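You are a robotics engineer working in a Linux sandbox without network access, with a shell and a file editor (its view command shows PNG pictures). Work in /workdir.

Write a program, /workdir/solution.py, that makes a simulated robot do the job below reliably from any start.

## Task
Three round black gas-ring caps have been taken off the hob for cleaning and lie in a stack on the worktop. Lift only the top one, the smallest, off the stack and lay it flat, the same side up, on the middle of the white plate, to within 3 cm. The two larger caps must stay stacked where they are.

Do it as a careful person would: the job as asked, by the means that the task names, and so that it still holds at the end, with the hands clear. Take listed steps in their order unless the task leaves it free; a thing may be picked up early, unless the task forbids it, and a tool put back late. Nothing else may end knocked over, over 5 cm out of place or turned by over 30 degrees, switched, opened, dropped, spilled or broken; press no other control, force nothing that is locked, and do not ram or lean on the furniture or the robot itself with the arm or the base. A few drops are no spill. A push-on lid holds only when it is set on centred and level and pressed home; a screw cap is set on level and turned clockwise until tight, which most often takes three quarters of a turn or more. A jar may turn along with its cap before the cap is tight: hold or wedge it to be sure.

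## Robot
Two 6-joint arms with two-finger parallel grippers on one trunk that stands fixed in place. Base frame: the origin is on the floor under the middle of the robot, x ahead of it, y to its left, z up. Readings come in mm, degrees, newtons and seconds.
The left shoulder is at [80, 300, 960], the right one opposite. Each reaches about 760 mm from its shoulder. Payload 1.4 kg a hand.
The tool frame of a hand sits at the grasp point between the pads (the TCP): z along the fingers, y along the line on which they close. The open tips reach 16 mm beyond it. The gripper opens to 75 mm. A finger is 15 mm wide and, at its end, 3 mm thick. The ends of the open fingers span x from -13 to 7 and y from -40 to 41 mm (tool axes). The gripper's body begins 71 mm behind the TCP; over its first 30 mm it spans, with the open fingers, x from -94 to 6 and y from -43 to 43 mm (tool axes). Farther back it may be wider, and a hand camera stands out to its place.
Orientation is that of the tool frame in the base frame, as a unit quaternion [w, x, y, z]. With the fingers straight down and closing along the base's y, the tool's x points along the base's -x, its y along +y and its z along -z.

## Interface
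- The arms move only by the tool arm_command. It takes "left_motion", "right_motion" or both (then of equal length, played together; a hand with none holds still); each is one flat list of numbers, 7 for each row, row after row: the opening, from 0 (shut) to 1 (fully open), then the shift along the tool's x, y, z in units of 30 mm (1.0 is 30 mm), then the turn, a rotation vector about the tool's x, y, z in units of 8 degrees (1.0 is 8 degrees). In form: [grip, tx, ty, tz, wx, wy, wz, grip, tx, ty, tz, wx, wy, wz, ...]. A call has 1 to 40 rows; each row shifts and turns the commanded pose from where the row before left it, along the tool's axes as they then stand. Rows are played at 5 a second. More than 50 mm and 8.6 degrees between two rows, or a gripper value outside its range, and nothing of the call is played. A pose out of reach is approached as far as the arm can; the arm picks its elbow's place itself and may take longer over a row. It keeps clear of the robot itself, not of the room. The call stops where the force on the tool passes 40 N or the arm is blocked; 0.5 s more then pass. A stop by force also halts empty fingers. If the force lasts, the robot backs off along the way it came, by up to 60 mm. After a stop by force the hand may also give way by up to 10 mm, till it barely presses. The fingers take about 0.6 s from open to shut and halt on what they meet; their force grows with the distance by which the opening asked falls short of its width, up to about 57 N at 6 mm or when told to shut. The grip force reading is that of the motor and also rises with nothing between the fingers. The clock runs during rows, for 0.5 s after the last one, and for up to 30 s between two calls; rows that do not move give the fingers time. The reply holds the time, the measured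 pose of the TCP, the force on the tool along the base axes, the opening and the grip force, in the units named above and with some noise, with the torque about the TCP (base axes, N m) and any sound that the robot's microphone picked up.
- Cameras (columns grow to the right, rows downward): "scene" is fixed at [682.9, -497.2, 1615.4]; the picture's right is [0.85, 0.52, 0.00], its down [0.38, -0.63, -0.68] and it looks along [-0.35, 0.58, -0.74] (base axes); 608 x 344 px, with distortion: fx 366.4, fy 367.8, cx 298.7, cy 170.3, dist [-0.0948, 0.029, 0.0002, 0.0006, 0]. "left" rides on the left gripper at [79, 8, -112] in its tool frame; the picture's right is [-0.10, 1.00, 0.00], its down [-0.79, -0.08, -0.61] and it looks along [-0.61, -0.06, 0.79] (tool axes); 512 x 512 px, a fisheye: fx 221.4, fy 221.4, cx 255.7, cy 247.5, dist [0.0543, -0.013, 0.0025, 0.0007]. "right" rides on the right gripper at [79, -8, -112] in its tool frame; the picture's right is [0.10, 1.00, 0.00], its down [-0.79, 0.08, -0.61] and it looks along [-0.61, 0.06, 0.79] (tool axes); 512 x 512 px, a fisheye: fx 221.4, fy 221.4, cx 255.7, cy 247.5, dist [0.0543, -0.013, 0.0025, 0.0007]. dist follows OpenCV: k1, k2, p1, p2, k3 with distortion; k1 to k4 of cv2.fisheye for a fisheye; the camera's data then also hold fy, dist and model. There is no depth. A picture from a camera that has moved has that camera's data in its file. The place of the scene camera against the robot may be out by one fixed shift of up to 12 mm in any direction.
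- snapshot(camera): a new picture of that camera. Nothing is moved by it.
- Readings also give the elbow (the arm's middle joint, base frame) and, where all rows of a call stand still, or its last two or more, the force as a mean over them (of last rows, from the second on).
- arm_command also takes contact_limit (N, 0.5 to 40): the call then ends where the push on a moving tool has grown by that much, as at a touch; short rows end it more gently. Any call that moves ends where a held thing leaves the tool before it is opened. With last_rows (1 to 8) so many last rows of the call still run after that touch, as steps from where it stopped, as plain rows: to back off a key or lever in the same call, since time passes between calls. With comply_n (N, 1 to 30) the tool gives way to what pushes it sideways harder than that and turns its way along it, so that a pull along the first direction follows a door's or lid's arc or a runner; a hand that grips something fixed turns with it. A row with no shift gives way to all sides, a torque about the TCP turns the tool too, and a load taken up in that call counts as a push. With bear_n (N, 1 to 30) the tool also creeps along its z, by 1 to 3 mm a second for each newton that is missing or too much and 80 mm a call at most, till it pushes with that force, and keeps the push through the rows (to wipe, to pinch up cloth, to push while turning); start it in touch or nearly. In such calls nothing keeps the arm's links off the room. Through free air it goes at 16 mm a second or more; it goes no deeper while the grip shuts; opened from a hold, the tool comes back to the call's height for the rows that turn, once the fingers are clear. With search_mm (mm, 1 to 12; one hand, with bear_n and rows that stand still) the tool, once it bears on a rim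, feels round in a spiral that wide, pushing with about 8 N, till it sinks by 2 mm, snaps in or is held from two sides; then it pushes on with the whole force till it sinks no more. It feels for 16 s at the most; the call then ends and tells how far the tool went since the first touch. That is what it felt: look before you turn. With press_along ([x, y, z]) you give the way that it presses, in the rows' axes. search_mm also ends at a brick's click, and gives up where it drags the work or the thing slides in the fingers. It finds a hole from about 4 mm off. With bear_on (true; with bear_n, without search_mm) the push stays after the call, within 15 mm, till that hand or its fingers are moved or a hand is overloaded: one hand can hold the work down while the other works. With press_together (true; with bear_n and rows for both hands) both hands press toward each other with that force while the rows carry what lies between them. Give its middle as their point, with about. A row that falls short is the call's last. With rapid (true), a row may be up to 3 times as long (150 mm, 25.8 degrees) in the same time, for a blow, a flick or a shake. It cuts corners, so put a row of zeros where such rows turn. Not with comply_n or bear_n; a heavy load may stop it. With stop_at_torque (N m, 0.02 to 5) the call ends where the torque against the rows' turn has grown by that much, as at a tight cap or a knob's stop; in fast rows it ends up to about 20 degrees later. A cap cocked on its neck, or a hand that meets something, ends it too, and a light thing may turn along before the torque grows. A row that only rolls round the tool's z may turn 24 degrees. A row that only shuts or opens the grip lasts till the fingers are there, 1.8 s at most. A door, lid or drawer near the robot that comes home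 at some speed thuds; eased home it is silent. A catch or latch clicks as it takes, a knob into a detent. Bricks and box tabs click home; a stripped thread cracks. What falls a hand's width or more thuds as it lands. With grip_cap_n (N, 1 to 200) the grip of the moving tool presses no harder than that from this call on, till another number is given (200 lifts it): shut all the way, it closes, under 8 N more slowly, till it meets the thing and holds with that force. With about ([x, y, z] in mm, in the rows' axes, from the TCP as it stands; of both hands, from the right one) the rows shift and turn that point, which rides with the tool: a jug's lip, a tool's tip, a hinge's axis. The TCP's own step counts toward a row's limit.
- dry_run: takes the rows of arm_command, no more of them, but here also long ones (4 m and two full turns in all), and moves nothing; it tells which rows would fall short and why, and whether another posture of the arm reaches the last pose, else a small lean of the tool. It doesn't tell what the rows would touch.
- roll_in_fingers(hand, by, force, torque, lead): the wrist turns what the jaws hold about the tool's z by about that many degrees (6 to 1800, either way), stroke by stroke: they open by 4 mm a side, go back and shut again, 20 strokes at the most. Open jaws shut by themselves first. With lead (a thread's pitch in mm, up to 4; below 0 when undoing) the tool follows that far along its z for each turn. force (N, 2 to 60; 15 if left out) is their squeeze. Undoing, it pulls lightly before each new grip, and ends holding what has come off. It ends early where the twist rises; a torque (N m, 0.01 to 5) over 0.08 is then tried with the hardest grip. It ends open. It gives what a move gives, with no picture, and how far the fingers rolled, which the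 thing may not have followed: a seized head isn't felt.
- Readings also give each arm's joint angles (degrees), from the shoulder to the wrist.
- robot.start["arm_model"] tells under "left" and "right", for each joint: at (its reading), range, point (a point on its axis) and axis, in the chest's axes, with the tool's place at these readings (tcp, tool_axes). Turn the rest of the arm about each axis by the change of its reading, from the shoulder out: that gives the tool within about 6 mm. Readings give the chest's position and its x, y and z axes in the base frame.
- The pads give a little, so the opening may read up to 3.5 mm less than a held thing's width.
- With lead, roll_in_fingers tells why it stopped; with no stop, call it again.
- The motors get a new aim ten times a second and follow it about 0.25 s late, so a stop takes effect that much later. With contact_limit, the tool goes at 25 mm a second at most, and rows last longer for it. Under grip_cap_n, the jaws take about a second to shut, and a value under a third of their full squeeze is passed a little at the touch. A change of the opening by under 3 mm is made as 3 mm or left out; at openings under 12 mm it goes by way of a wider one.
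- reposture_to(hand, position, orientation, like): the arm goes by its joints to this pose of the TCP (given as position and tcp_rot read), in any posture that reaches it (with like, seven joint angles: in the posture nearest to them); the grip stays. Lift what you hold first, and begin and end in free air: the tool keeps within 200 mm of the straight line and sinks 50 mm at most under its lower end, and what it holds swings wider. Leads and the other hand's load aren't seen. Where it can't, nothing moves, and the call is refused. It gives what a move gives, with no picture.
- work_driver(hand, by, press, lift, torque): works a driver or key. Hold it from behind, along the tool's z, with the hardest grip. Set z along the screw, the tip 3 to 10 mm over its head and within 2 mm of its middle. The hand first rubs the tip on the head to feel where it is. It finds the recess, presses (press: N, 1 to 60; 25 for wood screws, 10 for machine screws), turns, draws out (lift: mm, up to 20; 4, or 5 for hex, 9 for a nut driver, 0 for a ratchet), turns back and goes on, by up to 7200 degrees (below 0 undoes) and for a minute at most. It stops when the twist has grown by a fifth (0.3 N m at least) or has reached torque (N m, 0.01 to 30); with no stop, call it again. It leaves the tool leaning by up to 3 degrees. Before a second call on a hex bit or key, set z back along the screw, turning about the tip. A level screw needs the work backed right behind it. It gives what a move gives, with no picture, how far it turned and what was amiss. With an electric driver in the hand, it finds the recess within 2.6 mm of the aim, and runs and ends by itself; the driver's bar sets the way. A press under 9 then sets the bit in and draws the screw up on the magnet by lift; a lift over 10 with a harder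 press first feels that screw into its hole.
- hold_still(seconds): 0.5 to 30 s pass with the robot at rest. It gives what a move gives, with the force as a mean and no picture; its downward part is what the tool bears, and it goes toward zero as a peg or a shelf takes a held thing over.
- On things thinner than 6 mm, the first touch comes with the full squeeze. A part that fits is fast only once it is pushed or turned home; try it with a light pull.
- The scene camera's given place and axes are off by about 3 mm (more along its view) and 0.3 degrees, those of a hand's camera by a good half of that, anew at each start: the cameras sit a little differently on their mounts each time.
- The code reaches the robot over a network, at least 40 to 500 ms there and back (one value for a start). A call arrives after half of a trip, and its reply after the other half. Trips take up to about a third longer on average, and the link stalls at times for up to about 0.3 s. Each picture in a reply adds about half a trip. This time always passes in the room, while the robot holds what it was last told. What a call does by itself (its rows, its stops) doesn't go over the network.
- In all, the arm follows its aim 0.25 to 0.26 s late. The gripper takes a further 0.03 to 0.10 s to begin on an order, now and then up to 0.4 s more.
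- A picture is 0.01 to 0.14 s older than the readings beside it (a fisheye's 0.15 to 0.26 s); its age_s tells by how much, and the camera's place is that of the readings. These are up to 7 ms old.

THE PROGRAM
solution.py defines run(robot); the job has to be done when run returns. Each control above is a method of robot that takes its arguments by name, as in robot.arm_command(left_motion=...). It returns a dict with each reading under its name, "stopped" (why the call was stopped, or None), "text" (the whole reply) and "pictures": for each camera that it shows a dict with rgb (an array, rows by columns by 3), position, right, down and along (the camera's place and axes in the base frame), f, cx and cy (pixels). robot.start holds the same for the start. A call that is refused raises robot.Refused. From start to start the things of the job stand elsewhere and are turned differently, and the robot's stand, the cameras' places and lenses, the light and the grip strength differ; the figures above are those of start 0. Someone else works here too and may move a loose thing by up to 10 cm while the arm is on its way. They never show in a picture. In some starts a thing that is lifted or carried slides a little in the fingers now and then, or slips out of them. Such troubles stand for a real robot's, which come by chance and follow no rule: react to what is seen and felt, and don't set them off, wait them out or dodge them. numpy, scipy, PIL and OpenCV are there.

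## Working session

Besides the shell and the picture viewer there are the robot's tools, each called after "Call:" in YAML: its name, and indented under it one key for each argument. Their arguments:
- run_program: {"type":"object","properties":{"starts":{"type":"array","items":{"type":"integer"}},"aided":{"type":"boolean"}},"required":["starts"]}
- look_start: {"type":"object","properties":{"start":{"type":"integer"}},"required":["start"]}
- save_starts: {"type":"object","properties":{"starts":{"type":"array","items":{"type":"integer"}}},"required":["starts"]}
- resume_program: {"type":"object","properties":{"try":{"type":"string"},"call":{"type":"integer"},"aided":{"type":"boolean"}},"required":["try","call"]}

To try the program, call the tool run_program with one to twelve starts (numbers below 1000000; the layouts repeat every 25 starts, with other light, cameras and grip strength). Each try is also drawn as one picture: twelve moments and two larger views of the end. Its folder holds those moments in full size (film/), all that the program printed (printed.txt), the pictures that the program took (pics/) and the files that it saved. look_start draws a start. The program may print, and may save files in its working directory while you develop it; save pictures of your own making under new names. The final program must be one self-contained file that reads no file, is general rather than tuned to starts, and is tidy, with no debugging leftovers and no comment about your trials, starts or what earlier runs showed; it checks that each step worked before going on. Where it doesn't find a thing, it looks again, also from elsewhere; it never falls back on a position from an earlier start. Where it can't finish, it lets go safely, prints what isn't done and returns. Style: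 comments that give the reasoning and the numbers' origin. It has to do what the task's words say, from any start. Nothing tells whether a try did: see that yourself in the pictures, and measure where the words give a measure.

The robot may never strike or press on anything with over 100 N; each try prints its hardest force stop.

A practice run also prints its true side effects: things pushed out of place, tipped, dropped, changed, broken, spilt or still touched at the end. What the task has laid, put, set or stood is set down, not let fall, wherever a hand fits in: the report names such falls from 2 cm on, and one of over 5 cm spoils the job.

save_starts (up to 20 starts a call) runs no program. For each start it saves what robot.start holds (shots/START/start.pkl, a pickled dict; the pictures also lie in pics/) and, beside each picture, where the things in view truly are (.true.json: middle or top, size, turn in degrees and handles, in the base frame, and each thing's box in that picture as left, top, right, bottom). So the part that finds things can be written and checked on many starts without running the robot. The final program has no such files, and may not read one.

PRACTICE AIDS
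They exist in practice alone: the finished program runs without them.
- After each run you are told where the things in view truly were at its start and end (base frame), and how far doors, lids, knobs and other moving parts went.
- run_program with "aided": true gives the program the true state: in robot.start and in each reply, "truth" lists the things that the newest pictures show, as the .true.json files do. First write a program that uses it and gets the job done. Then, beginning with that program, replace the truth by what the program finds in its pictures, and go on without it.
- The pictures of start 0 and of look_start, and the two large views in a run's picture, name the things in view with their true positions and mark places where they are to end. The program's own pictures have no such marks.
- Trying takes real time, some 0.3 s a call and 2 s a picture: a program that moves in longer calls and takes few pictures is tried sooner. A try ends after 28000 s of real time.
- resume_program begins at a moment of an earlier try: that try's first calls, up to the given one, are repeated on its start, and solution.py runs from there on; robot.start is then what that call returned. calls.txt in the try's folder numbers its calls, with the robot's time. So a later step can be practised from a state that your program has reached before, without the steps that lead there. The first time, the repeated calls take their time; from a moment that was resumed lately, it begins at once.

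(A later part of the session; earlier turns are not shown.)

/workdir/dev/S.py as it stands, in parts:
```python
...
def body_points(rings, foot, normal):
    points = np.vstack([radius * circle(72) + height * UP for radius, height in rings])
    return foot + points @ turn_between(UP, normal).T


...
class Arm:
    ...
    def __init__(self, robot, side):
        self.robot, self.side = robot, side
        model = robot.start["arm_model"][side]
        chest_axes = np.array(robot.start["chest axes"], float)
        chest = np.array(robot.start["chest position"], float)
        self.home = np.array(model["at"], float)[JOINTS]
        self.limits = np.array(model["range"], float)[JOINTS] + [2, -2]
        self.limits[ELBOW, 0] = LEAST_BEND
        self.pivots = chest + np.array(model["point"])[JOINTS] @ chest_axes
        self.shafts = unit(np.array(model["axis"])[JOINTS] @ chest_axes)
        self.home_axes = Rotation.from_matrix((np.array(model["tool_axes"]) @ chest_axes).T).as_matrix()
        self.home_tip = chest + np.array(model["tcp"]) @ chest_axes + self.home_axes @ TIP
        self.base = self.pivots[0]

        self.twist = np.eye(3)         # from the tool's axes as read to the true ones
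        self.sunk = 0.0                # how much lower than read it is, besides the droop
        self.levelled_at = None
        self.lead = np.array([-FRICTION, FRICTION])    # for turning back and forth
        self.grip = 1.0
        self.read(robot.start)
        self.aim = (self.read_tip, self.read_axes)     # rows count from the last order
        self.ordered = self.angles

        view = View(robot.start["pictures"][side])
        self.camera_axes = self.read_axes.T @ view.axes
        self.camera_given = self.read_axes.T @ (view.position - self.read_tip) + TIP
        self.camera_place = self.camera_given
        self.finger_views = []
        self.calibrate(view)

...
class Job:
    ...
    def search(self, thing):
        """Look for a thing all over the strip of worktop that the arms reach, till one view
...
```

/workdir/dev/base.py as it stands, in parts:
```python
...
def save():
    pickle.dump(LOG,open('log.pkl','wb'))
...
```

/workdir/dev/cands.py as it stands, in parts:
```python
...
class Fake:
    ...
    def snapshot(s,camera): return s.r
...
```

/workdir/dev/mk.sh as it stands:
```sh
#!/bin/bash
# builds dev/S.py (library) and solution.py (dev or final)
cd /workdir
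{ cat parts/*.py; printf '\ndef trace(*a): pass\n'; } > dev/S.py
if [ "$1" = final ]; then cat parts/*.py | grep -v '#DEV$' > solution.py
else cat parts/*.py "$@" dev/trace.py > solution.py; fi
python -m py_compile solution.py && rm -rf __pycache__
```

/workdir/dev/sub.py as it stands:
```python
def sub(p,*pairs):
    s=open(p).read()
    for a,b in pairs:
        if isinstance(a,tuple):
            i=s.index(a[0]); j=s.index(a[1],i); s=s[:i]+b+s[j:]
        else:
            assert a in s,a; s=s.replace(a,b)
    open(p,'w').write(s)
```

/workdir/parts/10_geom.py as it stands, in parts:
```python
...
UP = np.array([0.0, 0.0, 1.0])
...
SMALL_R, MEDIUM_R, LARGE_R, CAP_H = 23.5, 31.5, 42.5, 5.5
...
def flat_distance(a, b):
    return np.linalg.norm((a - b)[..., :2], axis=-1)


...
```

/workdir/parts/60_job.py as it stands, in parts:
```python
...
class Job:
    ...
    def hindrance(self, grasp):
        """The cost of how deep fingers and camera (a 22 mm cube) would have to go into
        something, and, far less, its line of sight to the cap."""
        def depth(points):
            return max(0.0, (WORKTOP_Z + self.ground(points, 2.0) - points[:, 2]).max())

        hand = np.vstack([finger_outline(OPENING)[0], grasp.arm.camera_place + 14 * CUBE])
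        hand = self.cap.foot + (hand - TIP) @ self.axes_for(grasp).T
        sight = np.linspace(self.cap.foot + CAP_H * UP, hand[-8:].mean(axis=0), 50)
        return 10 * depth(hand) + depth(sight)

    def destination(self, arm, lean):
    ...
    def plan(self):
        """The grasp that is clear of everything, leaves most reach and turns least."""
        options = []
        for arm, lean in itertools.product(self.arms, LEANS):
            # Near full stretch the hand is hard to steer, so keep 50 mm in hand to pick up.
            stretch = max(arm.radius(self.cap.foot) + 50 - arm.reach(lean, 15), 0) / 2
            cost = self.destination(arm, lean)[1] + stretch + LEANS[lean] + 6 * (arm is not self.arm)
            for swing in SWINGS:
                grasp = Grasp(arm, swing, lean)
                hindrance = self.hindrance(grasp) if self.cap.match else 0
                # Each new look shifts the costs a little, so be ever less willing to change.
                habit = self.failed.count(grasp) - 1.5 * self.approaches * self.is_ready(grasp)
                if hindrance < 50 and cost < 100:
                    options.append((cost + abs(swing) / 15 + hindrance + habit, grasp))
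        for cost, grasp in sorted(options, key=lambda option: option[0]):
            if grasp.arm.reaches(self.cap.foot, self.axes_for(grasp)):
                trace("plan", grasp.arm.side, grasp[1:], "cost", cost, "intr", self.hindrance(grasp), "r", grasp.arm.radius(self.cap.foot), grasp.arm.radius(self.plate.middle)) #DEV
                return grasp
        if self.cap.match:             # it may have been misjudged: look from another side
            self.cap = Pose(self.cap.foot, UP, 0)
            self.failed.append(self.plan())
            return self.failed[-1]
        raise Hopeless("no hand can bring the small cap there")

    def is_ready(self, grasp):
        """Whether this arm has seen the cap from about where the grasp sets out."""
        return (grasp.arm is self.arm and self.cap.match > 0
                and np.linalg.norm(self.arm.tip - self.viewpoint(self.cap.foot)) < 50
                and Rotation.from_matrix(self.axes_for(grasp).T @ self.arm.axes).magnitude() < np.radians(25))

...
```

Call:
run_program:
  starts: [501,527,553,582,608,634,663,689,716,744,770,796]

```text
start 501: the program ran to its end; ended at 53 s after 28 calls; force stops 0; side effects: none; picture: runs/018_start501/film.png
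truly, at the start (base frame, mm): small burner cap middle [470.0, -125.0, 914.0], turned -90.0 degrees; side plate middle [480.0, -420.0, 910.0], turned 97.0 degrees; oven temperature dial middle [337.0, -185.0, 806.0], turned to 0.0 degrees (shut 0.0, open 260.0); oven mode dial middle [337.0, 155.0, 806.0], turned to 0.0 degrees (shut 0.0, open 270.0); large burner cap middle [470.0, -125.0, 903.0], turned -90.0 degrees; medium burner cap middle [470.0, -125.0, 908.0], turned -90.0 degrees; whisk middle [645.0, 490.0, 927.0], turned 86.0 degrees; front right knob middle [677.0, -135.0, 916.0], turned to 0.0 degrees (shut 0.0, open 160.0); front left knob middle [677.0, 105.0, 916.0], turned to 0.0 degrees (shut 0.0, open 160.0); top kitchen unit drawer middle [597.0, -592.0, 778.0], slid to 0.0 (shut 0.0, open 475.0); back right knob middle [677.0, -55.0, 916.0], turned to 0.0 degrees (shut 0.0, open 160.0)
truly, at the end (base frame, mm): small burner cap middle [478.0, -419.0, 909.0], turned -130.0 degrees; side plate middle [480.0, -420.0, 910.0], turned 97.0 degrees; oven mode dial middle [337.0, 155.0, 806.0], turned to 0.0 degrees (shut 0.0, open 270.0); medium burner cap middle [471.0, -126.0, 908.0], turned -90.0 degrees; large burner cap middle [470.0, -125.0, 903.0], turned -90.0 degrees; oven temperature dial middle [337.0, -185.0, 806.0], turned to 0.0 degrees (shut 0.0, open 260.0); whisk middle [645.0, 490.0, 927.0], turned 86.0 degrees; front right knob middle [677.0, -135.0, 916.0], turned to 0.0 degrees (shut 0.0, open 160.0); front left knob middle [677.0, 105.0, 916.0], turned to 0.0 degrees (shut 0.0, open 160.0); back right knob middle [677.0, -55.0, 916.0], turned to 0.0 degrees (shut 0.0, open 160.0)
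truly, parts that move: oven temperature dial turns from 0 (shut) to 260 (open) degrees: 0 at the start, 0 to 0 on the way, 0 at the end; oven mode dial turns from 0 (shut) to 270 (open) degrees: 0 at the start, 0 to 0 on the way, 0 at the end; front right knob turns from 0 (shut) to 160 (open) degrees: 0 at the start, 0 to 0 on the way, 0 at the end; front left knob turns from 0 (shut) to 160 (open) degrees: 0 at the start, 0 to 0 on the way, 0 at the end; top kitchen unit drawer slides from 0 (shut) to 475 (open) mm: 0 at the start, 0 to 0 on the way, 0 at the end; back right knob turns from 0 (shut) to 160 (open) degrees: 0 at the start, 0 to 0 on the way, 0 at the end; back left knob turns from 0 (shut) to 160 (open) degrees: 0 at the start, 0 to 0 on the way, 0 at the end; oven door turns from 0 (shut) to 88 (open) degrees: -0 at the start, -0 to -0 on the way, -0 at the end
The small cap lies flat on the plate, 4 mm from its middle.

start 527: the program ran to its end; ended at 69 s after 41 calls; force stops 0; side effects: none; picture: runs/018_start527/film.png
truly, at the start (base frame, mm): small burner cap middle [474.0, 50.0, 914.0], turned -90.0 degrees; side plate middle [503.0, -173.0, 910.0], turned 149.0 degrees; oven temperature dial middle [387.0, -185.0, 806.0], turned to 0.0 degrees (shut 0.0, open 260.0); oven mode dial middle [387.0, 155.0, 806.0], turned to 0.0 degrees (shut 0.0, open 270.0); large burner cap middle [474.0, 50.0, 903.0], turned -90.0 degrees; medium burner cap middle [474.0, 50.0, 908.0], turned -90.0 degrees; whisk middle [695.0, 490.0, 927.0], turned 86.0 degrees
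truly, at the end (base frame, mm): small burner cap middle [506.0, -172.0, 909.0], turned -116.0 degrees; side plate middle [503.0, -173.0, 910.0], turned 149.0 degrees; oven mode dial middle [387.0, 155.0, 806.0], turned to 0.0 degrees (shut 0.0, open 270.0); oven temperature dial middle [387.0, -185.0, 806.0], turned to 0.0 degrees (shut 0.0, open 260.0); large burner cap middle [474.0, 50.0, 903.0], turned -90.0 degrees; medium burner cap middle [474.0, 50.0, 908.0], turned -90.0 degrees; front right knob middle [727.0, -135.0, 916.0], turned to 0.0 degrees (shut 0.0, open 160.0); whisk middle [695.0, 490.0, 927.0], turned 86.0 degrees
truly, parts that move: oven temperature dial turns from 0 (shut) to 260 (open) degrees: 0 at the start, 0 to 0 on the way, 0 at the end; oven mode dial turns from 0 (shut) to 270 (open) degrees: 0 at the start, 0 to 0 on the way, 0 at the end; back left knob turns from 0 (shut) to 160 (open) degrees: 0 at the start, 0 to 0 on the way, 0 at the end; back right knob turns from 0 (shut) to 160 (open) degrees: 0 at the start, 0 to 0 on the way, 0 at the end; front left knob turns from 0 (shut) to 160 (open) degrees: 0 at the start, 0 to 0 on the way, 0 at the end; front right knob turns from 0 (shut) to 160 (open) degrees: 0 at the start, 0 to 0 on the way, 0 at the end; oven door turns from 0 (shut) to 88 (open) degrees: -0 at the start, -0 to -0 on the way, -0 at the end
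Looking again: stopped in row 19 (right hand): the held thing left the tool; the commanded pose is now the measured one
The small cap lies flat on the plate, 2 mm from its middle.

start 553: the program ran to its end; ended at 52 s after 28 calls; force stops 0; side effects: none; picture: runs/018_start553/film.png
truly, at the start (base frame, mm): small burner cap middle [520.0, 248.0, 914.0], turned -90.0 degrees; side plate middle [589.0, -83.0, 910.0], turned 2.0 degrees; oven mode dial middle [387.0, 255.0, 806.0], turned to 0.0 degrees (shut 0.0, open 270.0); large burner cap middle [520.0, 248.0, 903.0], turned -90.0 degrees; medium burner cap middle [520.0, 248.0, 908.0], turned -90.0 degrees; oven temperature dial middle [387.0, -85.0, 806.0], turned to 0.0 degrees (shut 0.0, open 260.0); top kitchen unit drawer middle [647.0, -492.0, 778.0], slid to 0.0 (shut 0.0, open 475.0); front left knob middle [727.0, 205.0, 916.0], turned to 0.0 degrees (shut 0.0, open 160.0); oven door middle [416.0, 85.0, 520.0], turned to -0.0 degrees (shut 0.0, open 88.0)
truly, at the end (base frame, mm): small burner cap middle [586.0, -80.0, 909.0], turned -120.0 degrees; side plate middle [589.0, -83.0, 910.0], turned 2.0 degrees; medium burner cap middle [520.0, 248.0, 908.0], turned -90.0 degrees; large burner cap middle [520.0, 248.0, 903.0], turned -90.0 degrees; oven temperature dial middle [387.0, -85.0, 806.0], turned to 0.0 degrees (shut 0.0, open 260.0); oven mode dial middle [387.0, 255.0, 806.0], turned to 0.0 degrees (shut 0.0, open 270.0); front left knob middle [727.0, 205.0, 916.0], turned to 0.0 degrees (shut 0.0, open 160.0); top kitchen unit drawer middle [647.0, -492.0, 778.0], slid to 0.0 (shut 0.0, open 475.0); back left knob middle [727.0, 125.0, 916.0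], turned to 0.0 degrees (shut 0.0, open 160.0); whisk middle [695.0, 590.0, 927.0], turned 86.0 degrees
truly, parts that move: oven mode dial turns from 0 (shut) to 270 (open) degrees: 0 at the start, 0 to 0 on the way, 0 at the end; oven temperature dial turns from 0 (shut) to 260 (open) degrees: 0 at the start, 0 to 0 on the way, 0 at the end; top kitchen unit drawer slides from 0 (shut) to 475 (open) mm: 0 at the start, 0 to 0 on the way, 0 at the end; front left knob turns from 0 (shut) to 160 (open) degrees: 0 at the start, 0 to 0 on the way, 0 at the end; oven door turns from 0 (shut) to 88 (open) degrees: -0 at the start, -0 to -0 on the way, -0 at the end; back left knob turns from 0 (shut) to 160 (open) degrees: 0 at the start, 0 to 0 on the way, 0 at the end; back right knob turns from 0 (shut) to 160 (open) degrees: 0 at the start, 0 to 0 on the way, 0 at the end; front right knob turns from 0 (shut) to 160 (open) degrees: 0 at the start, 0 to 0 on the way, 0 at the end
The small cap lies flat on the plate, 6 mm from its middle.

start 582: the program ran to its end; ended at 42 s after 27 calls; force stops 0; side effects: none; picture: runs/018_start582/film.png
truly, at the start (base frame, mm): small burner cap middle [520.0, 34.0, 914.0], turned -90.0 degrees; side plate middle [502.0, -184.0, 910.0], turned 176.0 degrees; oven mode dial middle [387.0, 255.0, 806.0], turned to 0.0 degrees (shut 0.0, open 270.0); oven temperature dial middle [387.0, -85.0, 806.0], turned to 0.0 degrees (shut 0.0, open 260.0); large burner cap middle [520.0, 34.0, 903.0], turned -90.0 degrees; medium burner cap middle [520.0, 34.0, 908.0], turned -90.0 degrees; top kitchen unit drawer middle [647.0, -492.0, 778.0], slid to 0.0 (shut 0.0, open 475.0); front left knob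 middle [727.0, 205.0, 916.0], turned to 0.0 degrees (shut 0.0, open 160.0); oven door middle [416.0, 85.0, 520.0], turned to -0.0 degrees (shut 0.0, open 88.0)
truly, at the end (base frame, mm): small burner cap middle [499.0, -186.0, 909.0], turned -111.0 degrees; side plate middle [502.0, -184.0, 910.0], turned 177.0 degrees; oven mode dial middle [387.0, 255.0, 806.0], turned to 0.0 degrees (shut 0.0, open 270.0); large burner cap middle [520.0, 34.0, 903.0], turned -90.0 degrees; medium burner cap middle [520.0, 34.0, 908.0], turned -90.0 degrees; oven temperature dial middle [387.0, -85.0, 806.0], turned to 0.0 degrees (shut 0.0, open 260.0); front left knob middle [727.0, 205.0, 916.0], turned to 0.0 degrees (shut 0.0, open 160.0); oven door middle [416.0, 85.0, 520.0], turned to -0.0 degrees (shut 0.0, open 88.0); top kitchen unit drawer middle [647.0, -492.0, 778.0], slid to 0.0 (shut 0.0, open 475.0)
truly, parts that move: oven mode dial turns from 0 (shut) to 270 (open) degrees: 0 at the start, 0 to 0 on the way, 0 at the end; oven temperature dial turns from 0 (shut) to 260 (open) degrees: 0 at the start, 0 to 0 on the way, 0 at the end; top kitchen unit drawer slides from 0 (shut) to 475 (open) mm: 0 at the start, 0 to 0 on the way, 0 at the end; front left knob turns from 0 (shut) to 160 (open) degrees: 0 at the start, 0 to 0 on the way, 0 at the end; oven door turns from 0 (shut) to 88 (open) degrees: -0 at the start, -0 to -0 on the way, -0 at the end; front right knob turns from 0 (shut) to 160 (open) degrees: 0 at the start, 0 to 0 on the way, 0 at the end; back right knob turns from 0 (shut) to 160 (open) degrees: 0 at the start, 0 to 0 on the way, 0 at the end; back left knob turns from 0 (shut) to 160 (open) degrees: 0 at the start, 0 to 0 on the way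, 0 at the end
The small cap lies flat on the plate, 5 mm from its middle.

start 608: the program ran to its end; ended at 47 s after 28 calls; force stops 0; side effects: none; picture: runs/018_start608/film.png
truly, at the start (base frame, mm): small burner cap middle [570.0, 177.0, 914.0], turned -90.0 degrees; side plate middle [585.0, -17.0, 910.0], turned 106.0 degrees; oven mode dial middle [437.0, 205.0, 806.0], turned to 0.0 degrees (shut 0.0, open 270.0); oven temperature dial middle [437.0, -135.0, 806.0], turned to 0.0 degrees (shut 0.0, open 260.0); large burner cap middle [570.0, 177.0, 903.0], turned -90.0 degrees; medium burner cap middle [570.0, 177.0, 908.0], turned -90.0 degrees; top kitchen unit drawer middle [697.0, -542.0, 778.0], slid to 0.0 (shut 0.0, open 475.0); whisk middle [745.0, 540.0, 927.0], turned 86.0 degrees; front left knob middle [777.0, 155.0, 916.0], turned to 0.0 degrees (shut 0.0, open 160.0); front right knob middle [777.0, -85.0, 916.0], turned to 0.0 degrees (shut 0.0, open 160.0); back left knob middle [777.0, 75.0, 916.0], turned to 0.0 degrees (shut 0.0, open 160.0)
truly, at the end (base frame, mm): small burner cap middle [582.0, -15.0, 909.0], turned -108.0 degrees; side plate middle [585.0, -17.0, 910.0], turned 106.0 degrees; oven temperature dial middle [437.0, -135.0, 806.0], turned to 0.0 degrees (shut 0.0, open 260.0); medium burner cap middle [570.0, 177.0, 908.0], turned -90.0 degrees; large burner cap middle [570.0, 177.0, 903.0], turned -90.0 degrees; oven mode dial middle [437.0, 205.0, 806.0], turned to 0.0 degrees (shut 0.0, open 270.0); top kitchen unit drawer middle [697.0, -542.0, 778.0], slid to 0.0 (shut 0.0, open 475.0); front right knob middle [777.0, -85.0, 916.0], turned to 0.0 degrees (shut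 0.0, open 160.0); whisk middle [745.0, 540.0, 927.0], turned 86.0 degrees; front left knob middle [777.0, 155.0, 916.0], turned to 0.0 degrees (shut 0.0, open 160.0)
truly, parts that move: oven mode dial turns from 0 (shut) to 270 (open) degrees: 0 at the start, 0 to 0 on the way, 0 at the end; oven temperature dial turns from 0 (shut) to 260 (open) degrees: 0 at the start, 0 to 0 on the way, 0 at the end; top kitchen unit drawer slides from 0 (shut) to 475 (open) mm: 0 at the start, 0 to 0 on the way, 0 at the end; front left knob turns from 0 (shut) to 160 (open) degrees: 0 at the start, 0 to 0 on the way, 0 at the end; front right knob turns from 0 (shut) to 160 (open) degrees: 0 at the start, 0 to 0 on the way, 0 at the end; back left knob turns from 0 (shut) to 160 (open) degrees: 0 at the start, 0 to 0 on the way, 0 at the end; back right knob turns from 0 (shut) to 160 (open) degrees: 0 at the start, 0 to 0 on the way, 0 at the end; oven door turns from 0 (shut) to 88 (open) degrees: -0 at the start, -0 to -0 on the way, -0 at the end
The small cap lies flat on the plate, 5 mm from its middle.

start 634: the program ran to its end; ended at 65 s after 41 calls; force stops 0; side effects: none; picture: runs/018_start634/film.png
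truly, at the start (base frame, mm): small burner cap middle [470.0, -84.0, 914.0], turned -90.0 degrees; side plate middle [462.0, -388.0, 910.0], turned -118.0 degrees; oven temperature dial middle [337.0, -185.0, 806.0], turned to 0.0 degrees (shut 0.0, open 260.0); oven mode dial middle [337.0, 155.0, 806.0], turned to 0.0 degrees (shut 0.0, open 270.0); large burner cap middle [470.0, -84.0, 903.0], turned -90.0 degrees; medium burner cap middle [470.0, -84.0, 908.0], turned -90.0 degrees; whisk middle [645.0, 490.0, 927.0], turned 86.0 degrees; front right knob middle [677.0, -135.0, 916.0], turned to 0.0 degrees (shut 0.0, open 160.0); front left knob middle [677.0, 105.0, 916.0], turned to 0.0 degrees (shut 0.0, open 160.0); top kitchen unit drawer middle [597.0, -592.0, 778.0], slid to 0.0 (shut 0.0, open 475.0); back right knob middle [677.0, -55.0, 916.0], turned to 0.0 degrees (shut 0.0, open 160.0)
truly, at the end (base frame, mm): small burner cap middle [458.0, -387.0, 909.0], turned -132.0 degrees; side plate middle [462.0, -388.0, 910.0], turned -118.0 degrees; medium burner cap middle [470.0, -83.0, 908.0], turned -89.0 degrees; large burner cap middle [470.0, -84.0, 903.0], turned -90.0 degrees; oven temperature dial middle [337.0, -185.0, 806.0], turned to 0.0 degrees (shut 0.0, open 260.0); oven mode dial middle [337.0, 155.0, 806.0], turned to 0.0 degrees (shut 0.0, open 270.0); whisk middle [645.0, 490.0, 927.0], turned 86.0 degrees; front right knob middle [677.0, -135.0, 916.0], turned to 0.0 degrees (shut 0.0, open 160.0); front left knob middle [677.0, 105.0, 916.0], turned to 0.0 degrees (shut 0.0, open 160.0); measuring jug middle [775.0, 385.0, 972.0], turned 60.0 degrees; back right knob middle [677.0, -55.0, 916.0], turned to 0.0 degrees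 (shut 0.0, open 160.0); back left knob middle [677.0, 25.0, 916.0], turned to 0.0 degrees (shut 0.0, open 160.0)
truly, parts that move: oven temperature dial turns from 0 (shut) to 260 (open) degrees: 0 at the start, 0 to 0 on the way, 0 at the end; oven mode dial turns from 0 (shut) to 270 (open) degrees: 0 at the start, 0 to 0 on the way, 0 at the end; front right knob turns from 0 (shut) to 160 (open) degrees: 0 at the start, 0 to 0 on the way, 0 at the end; front left knob turns from 0 (shut) to 160 (open) degrees: 0 at the start, 0 to 0 on the way, 0 at the end; top kitchen unit drawer slides from 0 (shut) to 475 (open) mm: 0 at the start, 0 to 0 on the way, 0 at the end; back right knob turns from 0 (shut) to 160 (open) degrees: 0 at the start, 0 to 0 on the way, 0 at the end; back left knob turns from 0 (shut) to 160 (open) degrees: 0 at the start, 0 to 0 on the way, 0 at the end; oven door turns from 0 (shut) to 88 (open) degrees: -0 at the start, -0 to -0 on the way, -0 at the end
The small cap lies flat on the plate, 5 mm from its middle.

start 663: the program ran to its end; ended at 48 s after 27 calls; force stops 0; side effects: none; picture: runs/018_start663/film.png
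truly, at the start (base frame, mm): small burner cap middle [520.0, 237.0, 914.0], turned -90.0 degrees; side plate middle [562.0, -33.0, 910.0], turned 58.0 degrees; oven mode dial middle [387.0, 205.0, 806.0], turned to 0.0 degrees (shut 0.0, open 270.0); oven temperature dial middle [387.0, -135.0, 806.0], turned to 0.0 degrees (shut 0.0, open 260.0); large burner cap middle [520.0, 237.0, 903.0], turned -90.0 degrees; medium burner cap middle [520.0, 237.0, 908.0], turned -90.0 degrees; top kitchen unit drawer middle [647.0, -542.0, 778.0], slid to 0.0 (shut 0.0, open 475.0); whisk middle [695.0, 540.0, 927.0], turned 86.0 degrees; front left knob middle [727.0, 155.0, 916.0], turned to 0.0 degrees (shut 0.0, open 160.0)
truly, at the end (base frame, mm): small burner cap middle [555.0, -29.0, 909.0], turned -115.0 degrees; side plate middle [562.0, -33.0, 910.0], turned 58.0 degrees; oven temperature dial middle [387.0, -135.0, 806.0], turned to 0.0 degrees (shut 0.0, open 260.0); medium burner cap middle [520.0, 237.0, 908.0], turned -90.0 degrees; large burner cap middle [520.0, 237.0, 903.0], turned -90.0 degrees; oven mode dial middle [387.0, 205.0, 806.0], turned to 0.0 degrees (shut 0.0, open 270.0); front left knob middle [727.0, 155.0, 916.0], turned to 0.0 degrees (shut 0.0, open 160.0); whisk middle [695.0, 540.0, 927.0], turned 86.0 degrees; top kitchen unit drawer middle [647.0, -542.0, 778.0], slid to 0.0 (shut 0.0, open 475.0); back left knob middle [727.0, 75.0, 916.0], turned to 0.0 degrees (shut 0.0, open 160.0)
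truly, parts that move: oven mode dial turns from 0 (shut) to 270 (open) degrees: 0 at the start, 0 to 0 on the way, 0 at the end; oven temperature dial turns from 0 (shut) to 260 (open) degrees: 0 at the start, 0 to 0 on the way, 0 at the end; top kitchen unit drawer slides from 0 (shut) to 475 (open) mm: 0 at the start, 0 to 0 on the way, 0 at the end; front left knob turns from 0 (shut) to 160 (open) degrees: 0 at the start, 0 to 0 on the way, 0 at the end; back left knob turns from 0 (shut) to 160 (open) degrees: 0 at the start, 0 to 0 on the way, 0 at the end; back right knob turns from 0 (shut) to 160 (open) degrees: 0 at the start, 0 to 0 on the way, 0 at the end; front right knob turns from 0 (shut) to 160 (open) degrees: 0 at the start, 0 to 0 on the way, 0 at the end; oven door turns from 0 (shut) to 88 (open) degrees: -0 at the start, -0 to -0 on the way, -0 at the end
The small cap lies flat on the plate, 10 mm from its middle.

start 689: the program ran to its end; ended at 41 s after 27 calls; force stops 0; side effects: none; picture: runs/018_start689/film.png
truly, at the start (base frame, mm): small burner cap middle [470.0, -56.0, 914.0], turned -90.0 degrees; side plate middle [459.0, -358.0, 910.0], turned 164.0 degrees; oven mode dial middle [337.0, 205.0, 806.0], turned to 0.0 degrees (shut 0.0, open 270.0); oven temperature dial middle [337.0, -135.0, 806.0], turned to 0.0 degrees (shut 0.0, open 260.0); large burner cap middle [470.0, -56.0, 903.0], turned -90.0 degrees; medium burner cap middle [470.0, -56.0, 908.0], turned -90.0 degrees; front left knob middle [677.0, 155.0, 916.0], turned to 0.0 degrees (shut 0.0, open 160.0); whisk middle [645.0, 540.0, 927.0], turned 86.0 degrees; front right knob middle [677.0, -85.0, 916.0], turned to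 0.0 degrees (shut 0.0, open 160.0); top kitchen unit drawer middle [597.0, -542.0, 778.0], slid to 0.0 (shut 0.0, open 475.0); back left knob middle [677.0, 75.0, 916.0], turned to 0.0 degrees (shut 0.0, open 160.0); back right knob middle [677.0, -5.0, 916.0], turned to 0.0 degrees (shut 0.0, open 160.0)
truly, at the end (base frame, mm): small burner cap middle [456.0, -358.0, 909.0], turned -128.0 degrees; side plate middle [459.0, -358.0, 910.0], turned 164.0 degrees; oven mode dial middle [337.0, 205.0, 806.0], turned to 0.0 degrees (shut 0.0, open 270.0); medium burner cap middle [470.0, -55.0, 908.0], turned -90.0 degrees; large burner cap middle [470.0, -56.0, 903.0], turned -90.0 degrees; oven temperature dial middle [337.0, -135.0, 806.0], turned to 0.0 degrees (shut 0.0, open 260.0); front left knob middle [677.0, 155.0, 916.0], turned to 0.0 degrees (shut 0.0, open 160.0); whisk middle [645.0, 540.0, 927.0], turned 86.0 degrees; front right knob middle [677.0, -85.0, 916.0], turned to 0.0 degrees (shut 0.0, open 160.0); back left knob middle [677.0, 75.0, 916.0], turned to 0.0 degrees (shut 0.0, open 160.0); top kitchen unit drawer middle [597.0, -542.0, 778.0], slid to 0.0 (shut 0.0, open 475.0)
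truly, parts that move: oven mode dial turns from 0 (shut) to 270 (open) degrees: 0 at the start, 0 to 0 on the way, 0 at the end; oven temperature dial turns from 0 (shut) to 260 (open) degrees: 0 at the start, 0 to 0 on the way, 0 at the end; front left knob turns from 0 (shut) to 160 (open) degrees: 0 at the start, 0 to 0 on the way, 0 at the end; front right knob turns from 0 (shut) to 160 (open) degrees: 0 at the start, 0 to 0 on the way, 0 at the end; top kitchen unit drawer slides from 0 (shut) to 475 (open) mm: 0 at the start, 0 to 0 on the way, 0 at the end; back left knob turns from 0 (shut) to 160 (open) degrees: 0 at the start, 0 to 0 on the way, 0 at the end; back right knob turns from 0 (shut) to 160 (open) degrees: 0 at the start, 0 to 0 on the way, 0 at the end; oven door turns from 0 (shut) to 88 (open) degrees: -0 at the start, -0 to -0 on the way, -0 at the end
The small cap lies flat on the plate, 4 mm from its middle.

start 716: the program ran to its end; ended at 52 s after 33 calls; force stops 0; side effects: none; picture: runs/018_start716/film.png
truly, at the start (base frame, mm): small burner cap middle [520.0, 139.0, 914.0], turned -90.0 degrees; side plate middle [556.0, -116.0, 910.0], turned -152.0 degrees; oven temperature dial middle [387.0, -185.0, 806.0], turned to 0.0 degrees (shut 0.0, open 260.0); oven mode dial middle [387.0, 155.0, 806.0], turned to 0.0 degrees (shut 0.0, open 270.0); large burner cap middle [520.0, 139.0, 903.0], turned -90.0 degrees; medium burner cap middle [520.0, 139.0, 908.0], turned -90.0 degrees; whisk middle [695.0, 490.0, 927.0], turned 86.0 degrees
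truly, at the end (base frame, mm): small burner cap middle [548.0, -112.0, 909.0], turned -110.0 degrees; side plate middle [556.0, -116.0, 910.0], turned -152.0 degrees; oven temperature dial middle [387.0, -185.0, 806.0], turned to 0.0 degrees (shut 0.0, open 260.0); medium burner cap middle [520.0, 139.0, 908.0], turned -90.0 degrees; large burner cap middle [520.0, 139.0, 903.0], turned -90.0 degrees; oven mode dial middle [387.0, 155.0, 806.0], turned to 0.0 degrees (shut 0.0, open 270.0); whisk middle [695.0, 490.0, 927.0], turned 86.0 degrees; front left knob middle [727.0, 105.0, 916.0], turned to 0.0 degrees (shut 0.0, open 160.0)
truly, parts that move: oven temperature dial turns from 0 (shut) to 260 (open) degrees: 0 at the start, 0 to 0 on the way, 0 at the end; oven mode dial turns from 0 (shut) to 270 (open) degrees: 0 at the start, 0 to 0 on the way, 0 at the end; front left knob turns from 0 (shut) to 160 (open) degrees: 0 at the start, 0 to 0 on the way, 0 at the end; back left knob turns from 0 (shut) to 160 (open) degrees: 0 at the start, 0 to 0 on the way, 0 at the end; back right knob turns from 0 (shut) to 160 (open) degrees: 0 at the start, 0 to 0 on the way, 0 at the end; front right knob turns from 0 (shut) to 160 (open) degrees: 0 at the start, 0 to 0 on the way, 0 at the end; oven door turns from 0 (shut) to 88 (open) degrees: -0 at the start, -0 to -0 on the way, -0 at the end
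The small cap lies flat on the plate, 11 mm from its middle.

start 744: the program ran to its end; ended at 41 s after 28 calls; force stops 0; side effects: none; picture: runs/018_start744/film.png
truly, at the start (base frame, mm): small burner cap middle [470.0, -26.0, 914.0], turned -90.0 degrees; side plate middle [523.0, -206.0, 910.0], turned -73.0 degrees; oven mode dial middle [337.0, 205.0, 806.0], turned to 0.0 degrees (shut 0.0, open 270.0); oven temperature dial middle [337.0, -135.0, 806.0], turned to 0.0 degrees (shut 0.0, open 260.0); large burner cap middle [470.0, -26.0, 903.0], turned -90.0 degrees; medium burner cap middle [470.0, -26.0, 908.0], turned -90.0 degrees; top kitchen unit drawer middle [597.0, -542.0, 778.0], slid to 0.0 (shut 0.0, open 475.0); whisk middle [645.0, 540.0, 927.0], turned 86.0 degrees; front left knob middle [677.0, 155.0, 916.0], turned to 0.0 degrees (shut 0.0, open 160.0); front right knob middle [677.0, -85.0, 916.0], turned to 0.0 degrees (shut 0.0, open 160.0); back left knob middle [677.0, 75.0, 916.0], turned to 0.0 degrees (shut 0.0, open 160.0)
truly, at the end (base frame, mm): small burner cap middle [521.0, -209.0, 909.0], turned -111.0 degrees; side plate middle [523.0, -206.0, 910.0], turned -73.0 degrees; oven mode dial middle [337.0, 205.0, 806.0], turned to 0.0 degrees (shut 0.0, open 270.0); oven temperature dial middle [337.0, -135.0, 806.0], turned to 0.0 degrees (shut 0.0, open 260.0); medium burner cap middle [470.0, -25.0, 908.0], turned -90.0 degrees; large burner cap middle [470.0, -26.0, 903.0], turned -90.0 degrees; whisk middle [645.0, 540.0, 927.0], turned 86.0 degrees; front left knob middle [677.0, 155.0, 916.0], turned to 0.0 degrees (shut 0.0, open 160.0); front right knob middle [677.0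, -85.0, 916.0], turned to 0.0 degrees (shut 0.0, open 160.0); back left knob middle [677.0, 75.0, 916.0], turned to 0.0 degrees (shut 0.0, open 160.0); top kitchen unit drawer middle [597.0, -542.0, 778.0], slid to 0.0 (shut 0.0, open 475.0)
truly, parts that move: oven mode dial turns from 0 (shut) to 270 (open) degrees: 0 at the start, 0 to 0 on the way, 0 at the end; oven temperature dial turns from 0 (shut) to 260 (open) degrees: 0 at the start, 0 to 0 on the way, 0 at the end; top kitchen unit drawer slides from 0 (shut) to 475 (open) mm: 0 at the start, 0 to 0 on the way, 0 at the end; front left knob turns from 0 (shut) to 160 (open) degrees: 0 at the start, 0 to 0 on the way, 0 at the end; front right knob turns from 0 (shut) to 160 (open) degrees: 0 at the start, 0 to 0 on the way, 0 at the end; back left knob turns from 0 (shut) to 160 (open) degrees: 0 at the start, 0 to 0 on the way, 0 at the end; back right knob turns from 0 (shut) to 160 (open) degrees: 0 at the start, 0 to 0 on the way, 0 at the end; oven door turns from 0 (shut) to 88 (open) degrees: -0 at the start, -0 to -0 on the way, -0 at the end
The small cap lies flat on the plate, 4 mm from its middle.

start 770: the program ran to its end; ended at 48 s after 28 calls; force stops 0; side effects: none; picture: runs/018_start770/film.png
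truly, at the start (base frame, mm): small burner cap middle [520.0, 182.0, 914.0], turned -90.0 degrees; side plate middle [552.0, -99.0, 910.0], turned -134.0 degrees; oven mode dial middle [387.0, 205.0, 806.0], turned to 0.0 degrees (shut 0.0, open 270.0); oven temperature dial middle [387.0, -135.0, 806.0], turned to 0.0 degrees (shut 0.0, open 260.0); large burner cap middle [520.0, 182.0, 903.0], turned -90.0 degrees; medium burner cap middle [520.0, 182.0, 908.0], turned -90.0 degrees; top kitchen unit drawer middle [647.0, -542.0, 778.0], slid to 0.0 (shut 0.0, open 475.0); whisk middle [695.0, 540.0, 927.0], turned 86.0 degrees; front left knob middle [727.0, 155.0, 916.0], turned to 0.0 degrees (shut 0.0, open 160.0)
truly, at the end (base frame, mm): small burner cap middle [547.0, -101.0, 909.0], turned -115.0 degrees; side plate middle [552.0, -99.0, 910.0], turned -134.0 degrees; oven temperature dial middle [387.0, -135.0, 806.0], turned to 0.0 degrees (shut 0.0, open 260.0); medium burner cap middle [520.0, 182.0, 908.0], turned -90.0 degrees; large burner cap middle [520.0, 182.0, 903.0], turned -90.0 degrees; oven mode dial middle [387.0, 205.0, 806.0], turned to 0.0 degrees (shut 0.0, open 270.0); front left knob middle [727.0, 155.0, 916.0], turned to 0.0 degrees (shut 0.0, open 160.0); whisk middle [695.0, 540.0, 927.0], turned 86.0 degrees; top kitchen unit drawer middle [647.0, -542.0, 778.0], slid to 0.0 (shut 0.0, open 475.0); back left knob middle [727.0, 75.0, 916.0], turned to 0.0 degrees (shut 0.0, open 160.0)
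truly, parts that move: oven mode dial turns from 0 (shut) to 270 (open) degrees: 0 at the start, 0 to 0 on the way, 0 at the end; oven temperature dial turns from 0 (shut) to 260 (open) degrees: 0 at the start, 0 to 0 on the way, 0 at the end; top kitchen unit drawer slides from 0 (shut) to 475 (open) mm: 0 at the start, 0 to 0 on the way, 0 at the end; front left knob turns from 0 (shut) to 160 (open) degrees: 0 at the start, 0 to 0 on the way, 0 at the end; back left knob turns from 0 (shut) to 160 (open) degrees: 0 at the start, 0 to 0 on the way, 0 at the end; back right knob turns from 0 (shut) to 160 (open) degrees: 0 at the start, 0 to 0 on the way, 0 at the end; front right knob turns from 0 (shut) to 160 (open) degrees: 0 at the start, 0 to 0 on the way, 0 at the end; oven door turns from 0 (shut) to 88 (open) degrees: -0 at the start, -0 to -0 on the way, -0 at the end
The small cap lies flat on the plate, 6 mm from its middle.

start 796: the program ran to its end; ended at 203 s after 124 calls; force stops 0; side effects: none; picture: runs/018_start796/film.png
truly, at the start (base frame, mm): small burner cap middle [520.0, 73.0, 914.0], turned -90.0 degrees; side plate middle [520.0, -129.0, 910.0], turned 63.0 degrees; oven temperature dial middle [387.0, -235.0, 806.0], turned to 0.0 degrees (shut 0.0, open 260.0); oven mode dial middle [387.0, 105.0, 806.0], turned to 0.0 degrees (shut 0.0, open 270.0); large burner cap middle [520.0, 73.0, 903.0], turned -90.0 degrees; medium burner cap middle [520.0, 73.0, 908.0], turned -90.0 degrees; whisk middle [695.0, 440.0, 927.0], turned 86.0 degrees; front right knob middle [727.0, -185.0, 916.0], turned to 0.0 degrees (shut 0.0, open 160.0); oven door middle [416.0, -65.0, 520.0], turned to -0.0 degrees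 (shut 0.0, open 88.0)
truly, at the end (base frame, mm): small burner cap middle [514.0, -130.0, 909.0], turned 147.0 degrees; side plate middle [520.0, -129.0, 910.0], turned 63.0 degrees; oven mode dial middle [387.0, 105.0, 806.0], turned to 0.0 degrees (shut 0.0, open 270.0); oven temperature dial middle [387.0, -235.0, 806.0], turned to 0.0 degrees (shut 0.0, open 260.0); large burner cap middle [520.0, 73.0, 903.0], turned -90.0 degrees; medium burner cap middle [521.0, 73.0, 908.0], turned -90.0 degrees; front right knob middle [727.0, -185.0, 916.0], turned to 0.0 degrees (shut 0.0, open 160.0); whisk middle [695.0, 440.0, 927.0], turned 86.0 degrees; back right knob middle [727.0, -105.0, 916.0], turned to 0.0 degrees (shut 0.0, open 160.0)
truly, parts that move: oven temperature dial turns from 0 (shut) to 260 (open) degrees: 0 at the start, 0 to 0 on the way, 0 at the end; oven mode dial turns from 0 (shut) to 270 (open) degrees: 0 at the start, 0 to 0 on the way, 0 at the end; front right knob turns from 0 (shut) to 160 (open) degrees: 0 at the start, 0 to 0 on the way, 0 at the end; oven door turns from 0 (shut) to 88 (open) degrees: -0 at the start, -0 to -0 on the way, -0 at the end; front left knob turns from 0 (shut) to 160 (open) degrees: 0 at the start, 0 to 0 on the way, 0 at the end; back left knob turns from 0 (shut) to 160 (open) degrees: 0 at the start, 0 to 0 on the way, 0 at the end; back right knob turns from 0 (shut) to 160 (open) degrees: 0 at the start, 0 to 0 on the way, 0 at the end
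Looking again: stopped in row 11 (right hand): the held thing left the tool; the commanded pose is now the measured one
Looking again: stopped in row 12 (right hand): the held thing left the tool; the commanded pose is now the measured one
Looking again: the cap is not where it was
Looking again: the cap is not where it was
Looking again: the cap is not where it was
Looking again: the cap is not where it was
Looking again: stopped in row 9 (right hand): the held thing left the tool; the commanded pose is now the measured one
Looking again: the cap is not where it was
The small cap lies flat on the plate, 7 mm from its middle.
```

```bash
cd /workdir && ls runs/018_start796/pics | grep png | sed 's/.png//' | tr '\n' ' '; cat > dev/sheet.py <<'E'
import sys,glob,re
from PIL import Image,ImageDraw
r='/workdir/runs/'+sys.argv[1]; lo,hi=int(sys.argv[2]),int(sys.argv[3])
ps=[f for f in sorted(glob.glob(r+'/pics/*')) if re.search(r'(left|right)\.png$',f) and lo<=int(f.split('/')[-1][:3])<=hi]
W=Image.new('RGB',(6*240,((len(ps)+5)//6)*180))
for k,p in enumerate(ps):
    im=Image.open(p).convert('RGB').crop((96,20,416,260)).resize((240,180),Image.LANCZOS)
    ImageDraw.Draw(im).text((4,4),p.split('/')[-1][:-4],fill=(255,0,0))
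    W.paste(im,(k%6*240,k//6*180))
W.save('/workdir/dev/v.png')
E
python dev/sheet.py 018_start796 1 999
```

```text
000_left 000_right 000_scene 001_scene 002_scene 006_right 007_scene 011_right 013_right 015_right 025_right 026_scene 028_right 029_scene 032_right 035_right 037_right 047_right 048_scene 050_right 051_scene 054_right 057_right 060_right 061_scene 064_right 067_right 069_right 070_scene 073_right 076_right 077_scene 080_right 083_right 085_right 087_right 088_scene 090_right 091_scene 094_right 097_right 099_right 109_right 110_scene 113_right 115_right 118_right 120_right 121_scene 124_right 126_right 129_right 135_right 141_right 142_scene 
```

View /workdir/dev/v.png

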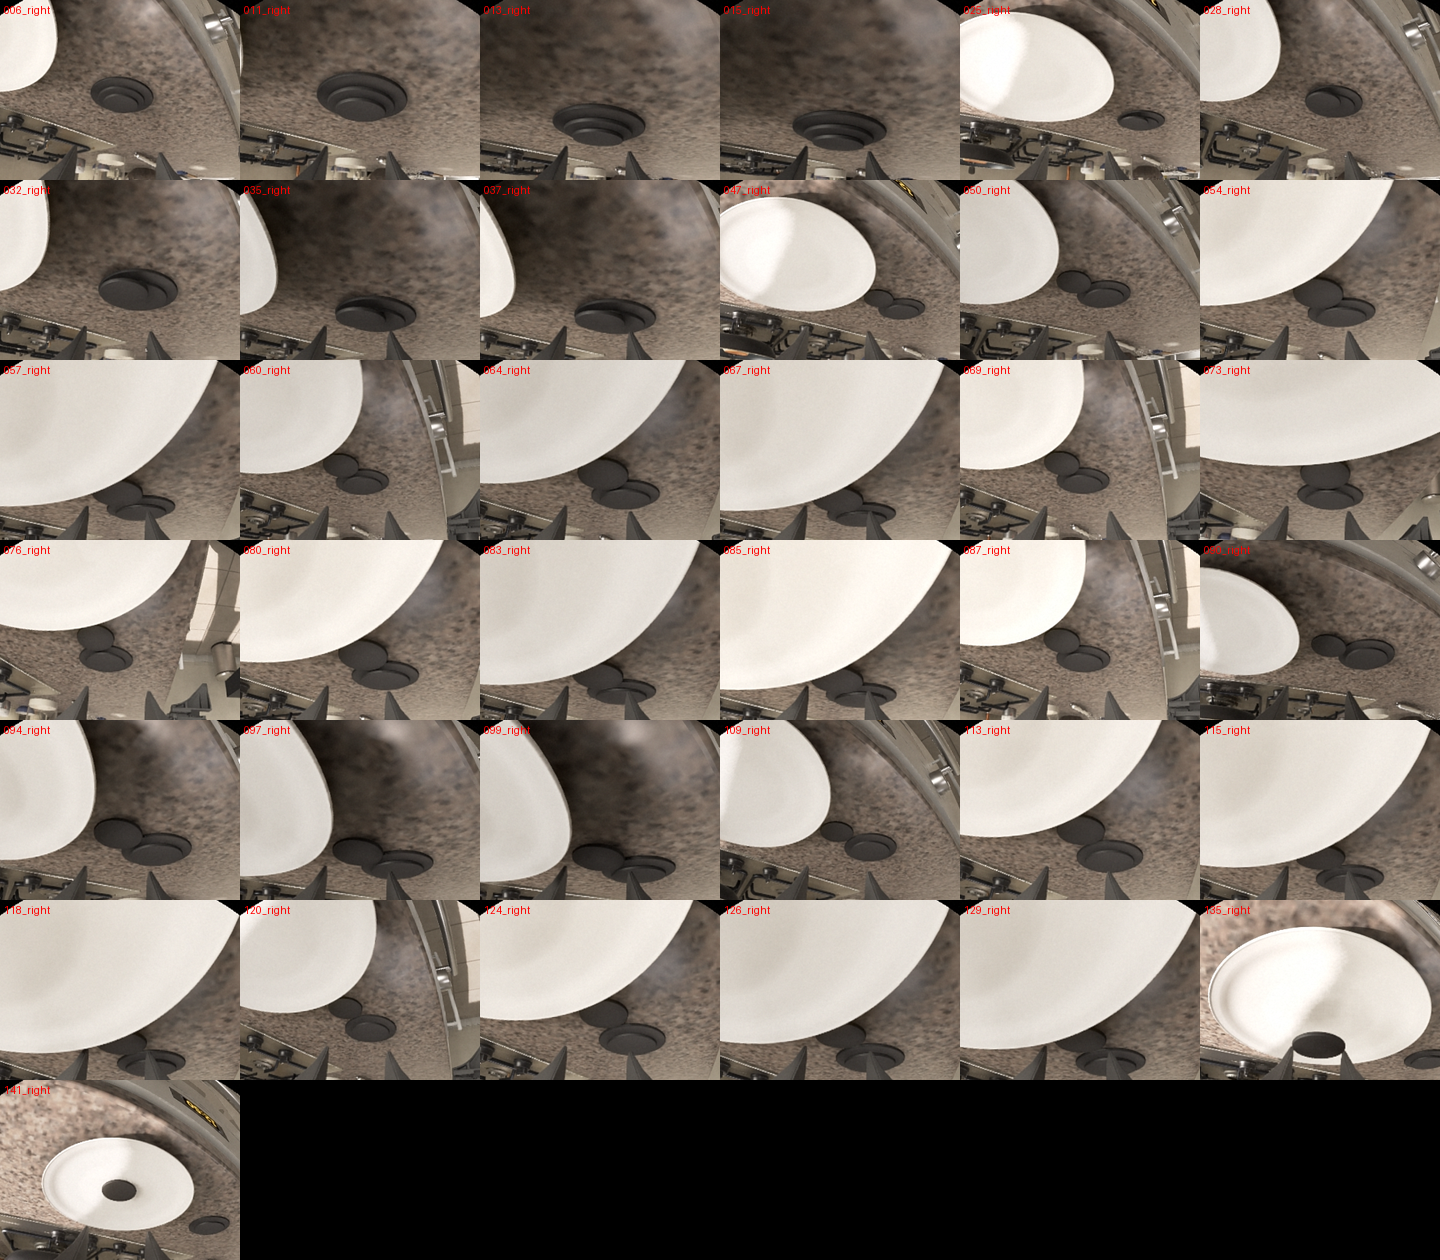

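```bash
cd /workdir && for r in 018_start796 017_start317 017_start100 018_start527 017_start255; do tail -n 2 runs/$r/calls.txt | cut -c1-90; done; grep -n -i snapshot runs/018_start796/calls.txt | sed -n 8,20p | cut -c1-80; cat > solution.py <<'E'
def run(robot):
    for c in ("scene", "left", "right"):
        for t in robot.snapshot(camera=c).get("truth", []):
            if t["name"] == "small burner cap":
                print({k: t[k] for k in t if k != "box"}); return
E
```

```text
123 200.2 s snapshot
124 203.4 s arm_command
70 116.9 s snapshot
71 121.5 s arm_command
41 77.2 s snapshot
42 82.0 s arm_command
40 66.5 s snapshot
41 69.4 s arm_command
54 82.7 s snapshot
55 85.8 s arm_command
20:20 34.9 s snapshot
21:21 36.4 s snapshot
23:23 39.3 s snapshot
24:24 41.0 s snapshot
27:27 45.8 s snapshot
29:29 48.6 s snapshot
31:31 50.5 s snapshot
39:39 66.1 s snapshot
40:40 67.5 s snapshot
42:42 70.3 s snapshot
43:43 71.6 s snapshot
46:46 76.6 s snapshot
48:48 79.5 s snapshot
```

Call:
resume_program:
  try: "018_start796"
  call: 123
  aided: true

```text
start 796: the program ran to its end; ended at 201 s after 1 calls; force stops 0; side effects: none; picture: runs/019_start796/film.png
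truly, at the start (base frame, mm): small burner cap middle [520.0, 73.0, 914.0], turned -90.0 degrees; side plate middle [520.0, -129.0, 910.0], turned 63.0 degrees; oven temperature dial middle [387.0, -235.0, 806.0], turned to 0.0 degrees (shut 0.0, open 260.0); oven mode dial middle [387.0, 105.0, 806.0], turned to 0.0 degrees (shut 0.0, open 270.0); large burner cap middle [520.0, 73.0, 903.0], turned -90.0 degrees; medium burner cap middle [520.0, 73.0, 908.0], turned -90.0 degrees; whisk middle [695.0, 440.0, 927.0], turned 86.0 degrees; front right knob middle [727.0, -185.0, 916.0], turned to 0.0 degrees (shut 0.0, open 160.0); oven door middle [416.0, -65.0, 520.0], turned to -0.0 degrees (shut 0.0, open 88.0)
truly, at the end (base frame, mm): small burner cap middle [514.0, -130.0, 909.0], turned 147.0 degrees; side plate middle [520.0, -129.0, 910.0], turned 63.0 degrees; oven temperature dial middle [387.0, -235.0, 806.0], turned to 0.0 degrees (shut 0.0, open 260.0); oven mode dial middle [387.0, 105.0, 806.0], turned to 0.0 degrees (shut 0.0, open 270.0); medium burner cap middle [521.0, 73.0, 908.0], turned -90.0 degrees; large burner cap middle [520.0, 73.0, 903.0], turned -90.0 degrees; front right knob middle [727.0, -185.0, 916.0], turned to 0.0 degrees (shut 0.0, open 160.0); back right knob middle [727.0, -105.0, 916.0], turned to 0.0 degrees (shut 0.0, open 160.0); back left knob middle [727.0, -25.0, 916.0], turned to 0.0 degrees (shut 0.0, open 160.0); front left knob middle [727.0, 55.0, 916.0], turned to 0.0 degrees (shut 0.0, open 160.0); whisk middle [695.0, 440.0, 927.0], turned 86.0 degrees; golden pancake middle [899.0, -191.0, 960.0]
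truly, parts that move: oven temperature dial turns from 0 (shut) to 260 (open) degrees: 0 at the start, 0 to 0 on the way, 0 at the end; oven mode dial turns from 0 (shut) to 270 (open) degrees: 0 at the start, 0 to 0 on the way, 0 at the end; front right knob turns from 0 (shut) to 160 (open) degrees: 0 at the start, 0 to 0 on the way, 0 at the end; oven door turns from 0 (shut) to 88 (open) degrees: -0 at the start, -0 to -0 on the way, -0 at the end; front left knob turns from 0 (shut) to 160 (open) degrees: 0 at the start, 0 to 0 on the way, 0 at the end; back left knob turns from 0 (shut) to 160 (open) degrees: 0 at the start, 0 to 0 on the way, 0 at the end; back right knob turns from 0 (shut) to 160 (open) degrees: 0 at the start, 0 to 0 on the way, 0 at the end
{'name': 'small burner cap', 'centre': [514.0, -130.0, 909.0], 'size': [47.0, 47.0, 6.0], 'yaw': 147.0, 'tilt': 0, 'foot_top_z': [906.0, 912.0]}
```

```bash
cd /workdir && cp -r parts parts_v3 && python - <<'E'
import sys; sys.path.insert(0,'dev')
from sub import sub
sub('parts/60_job.py',
 ("something, and, far less, its line of sight to the cap.","something, and, far less, its line of sight to the cap's near rim."),
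 ("""        sight = np.linspace(self.cap.foot + CAP_H * UP, hand[-8:].mean(axis=0), 50)
        return 10 * depth(hand) + depth(sight)
""","""        camera = hand[-8:].mean(axis=0)
        rim = body_points([(SMALL_R, CAP_H / 2)], *self.cap[:2])
        return 10 * depth(hand) + depth(np.linspace(rim[flat_distance(rim, camera).argmin()], camera, 50))
"""),
 ("""                # Each new look shifts the costs a little, so be ever less willing to change.
                habit = self.failed.count(grasp) - 1.5 * self.approaches * self.is_ready(grasp)
""","""                # A failure counts against its whole side, and twice against the very grasp.
                habit = sum(1 + (other == grasp) for other in self.failed if other[:2] == grasp[:2])
                # Each new look shifts the costs a little, so be ever less willing to change.
                habit -= 1.5 * self.approaches * self.is_ready(grasp)
"""),
)
E
cat > dev/resume.py <<'E'

_run0 = run
def run(robot):
    import pickle
    st = robot.start
    if "arm_model" not in st:
        st["arm_model"] = ARM_MODEL
    st.setdefault("pictures", {})
    for s in ("left", "right"):
        if s not in st["pictures"]:
            st["pictures"][s] = robot.snapshot(camera=s)["pictures"][s]
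    _run0(robot)
E
python - <<'E'
import pickle
s=pickle.load(open('/workdir/shots/21/start.pkl','rb'))
open('/workdir/dev/resume.py','a').write('ARM_MODEL = '+repr(s['arm_model'])+'\n')
E
tail -c 300 dev/resume.py; dev/mk.sh dev/resume.py
```

```text
, [0.0, 0.0, 0.0], [0.0039, 1.0, 0.0], [0.0039, 1.0, 0.0], [-1.0, 0.0039, -0.0076], [0.0076, -0.0083, -0.9999]], 'slides': [False, False, False, False, False, False, False], 'tcp': [307.2, -302.5, -75.4], 'tool_axes': [[-1.0, -0.0003, -0.0076], [-0.0002, 1.0, -0.0083], [0.0076, -0.0083, -0.9999]]}}
```

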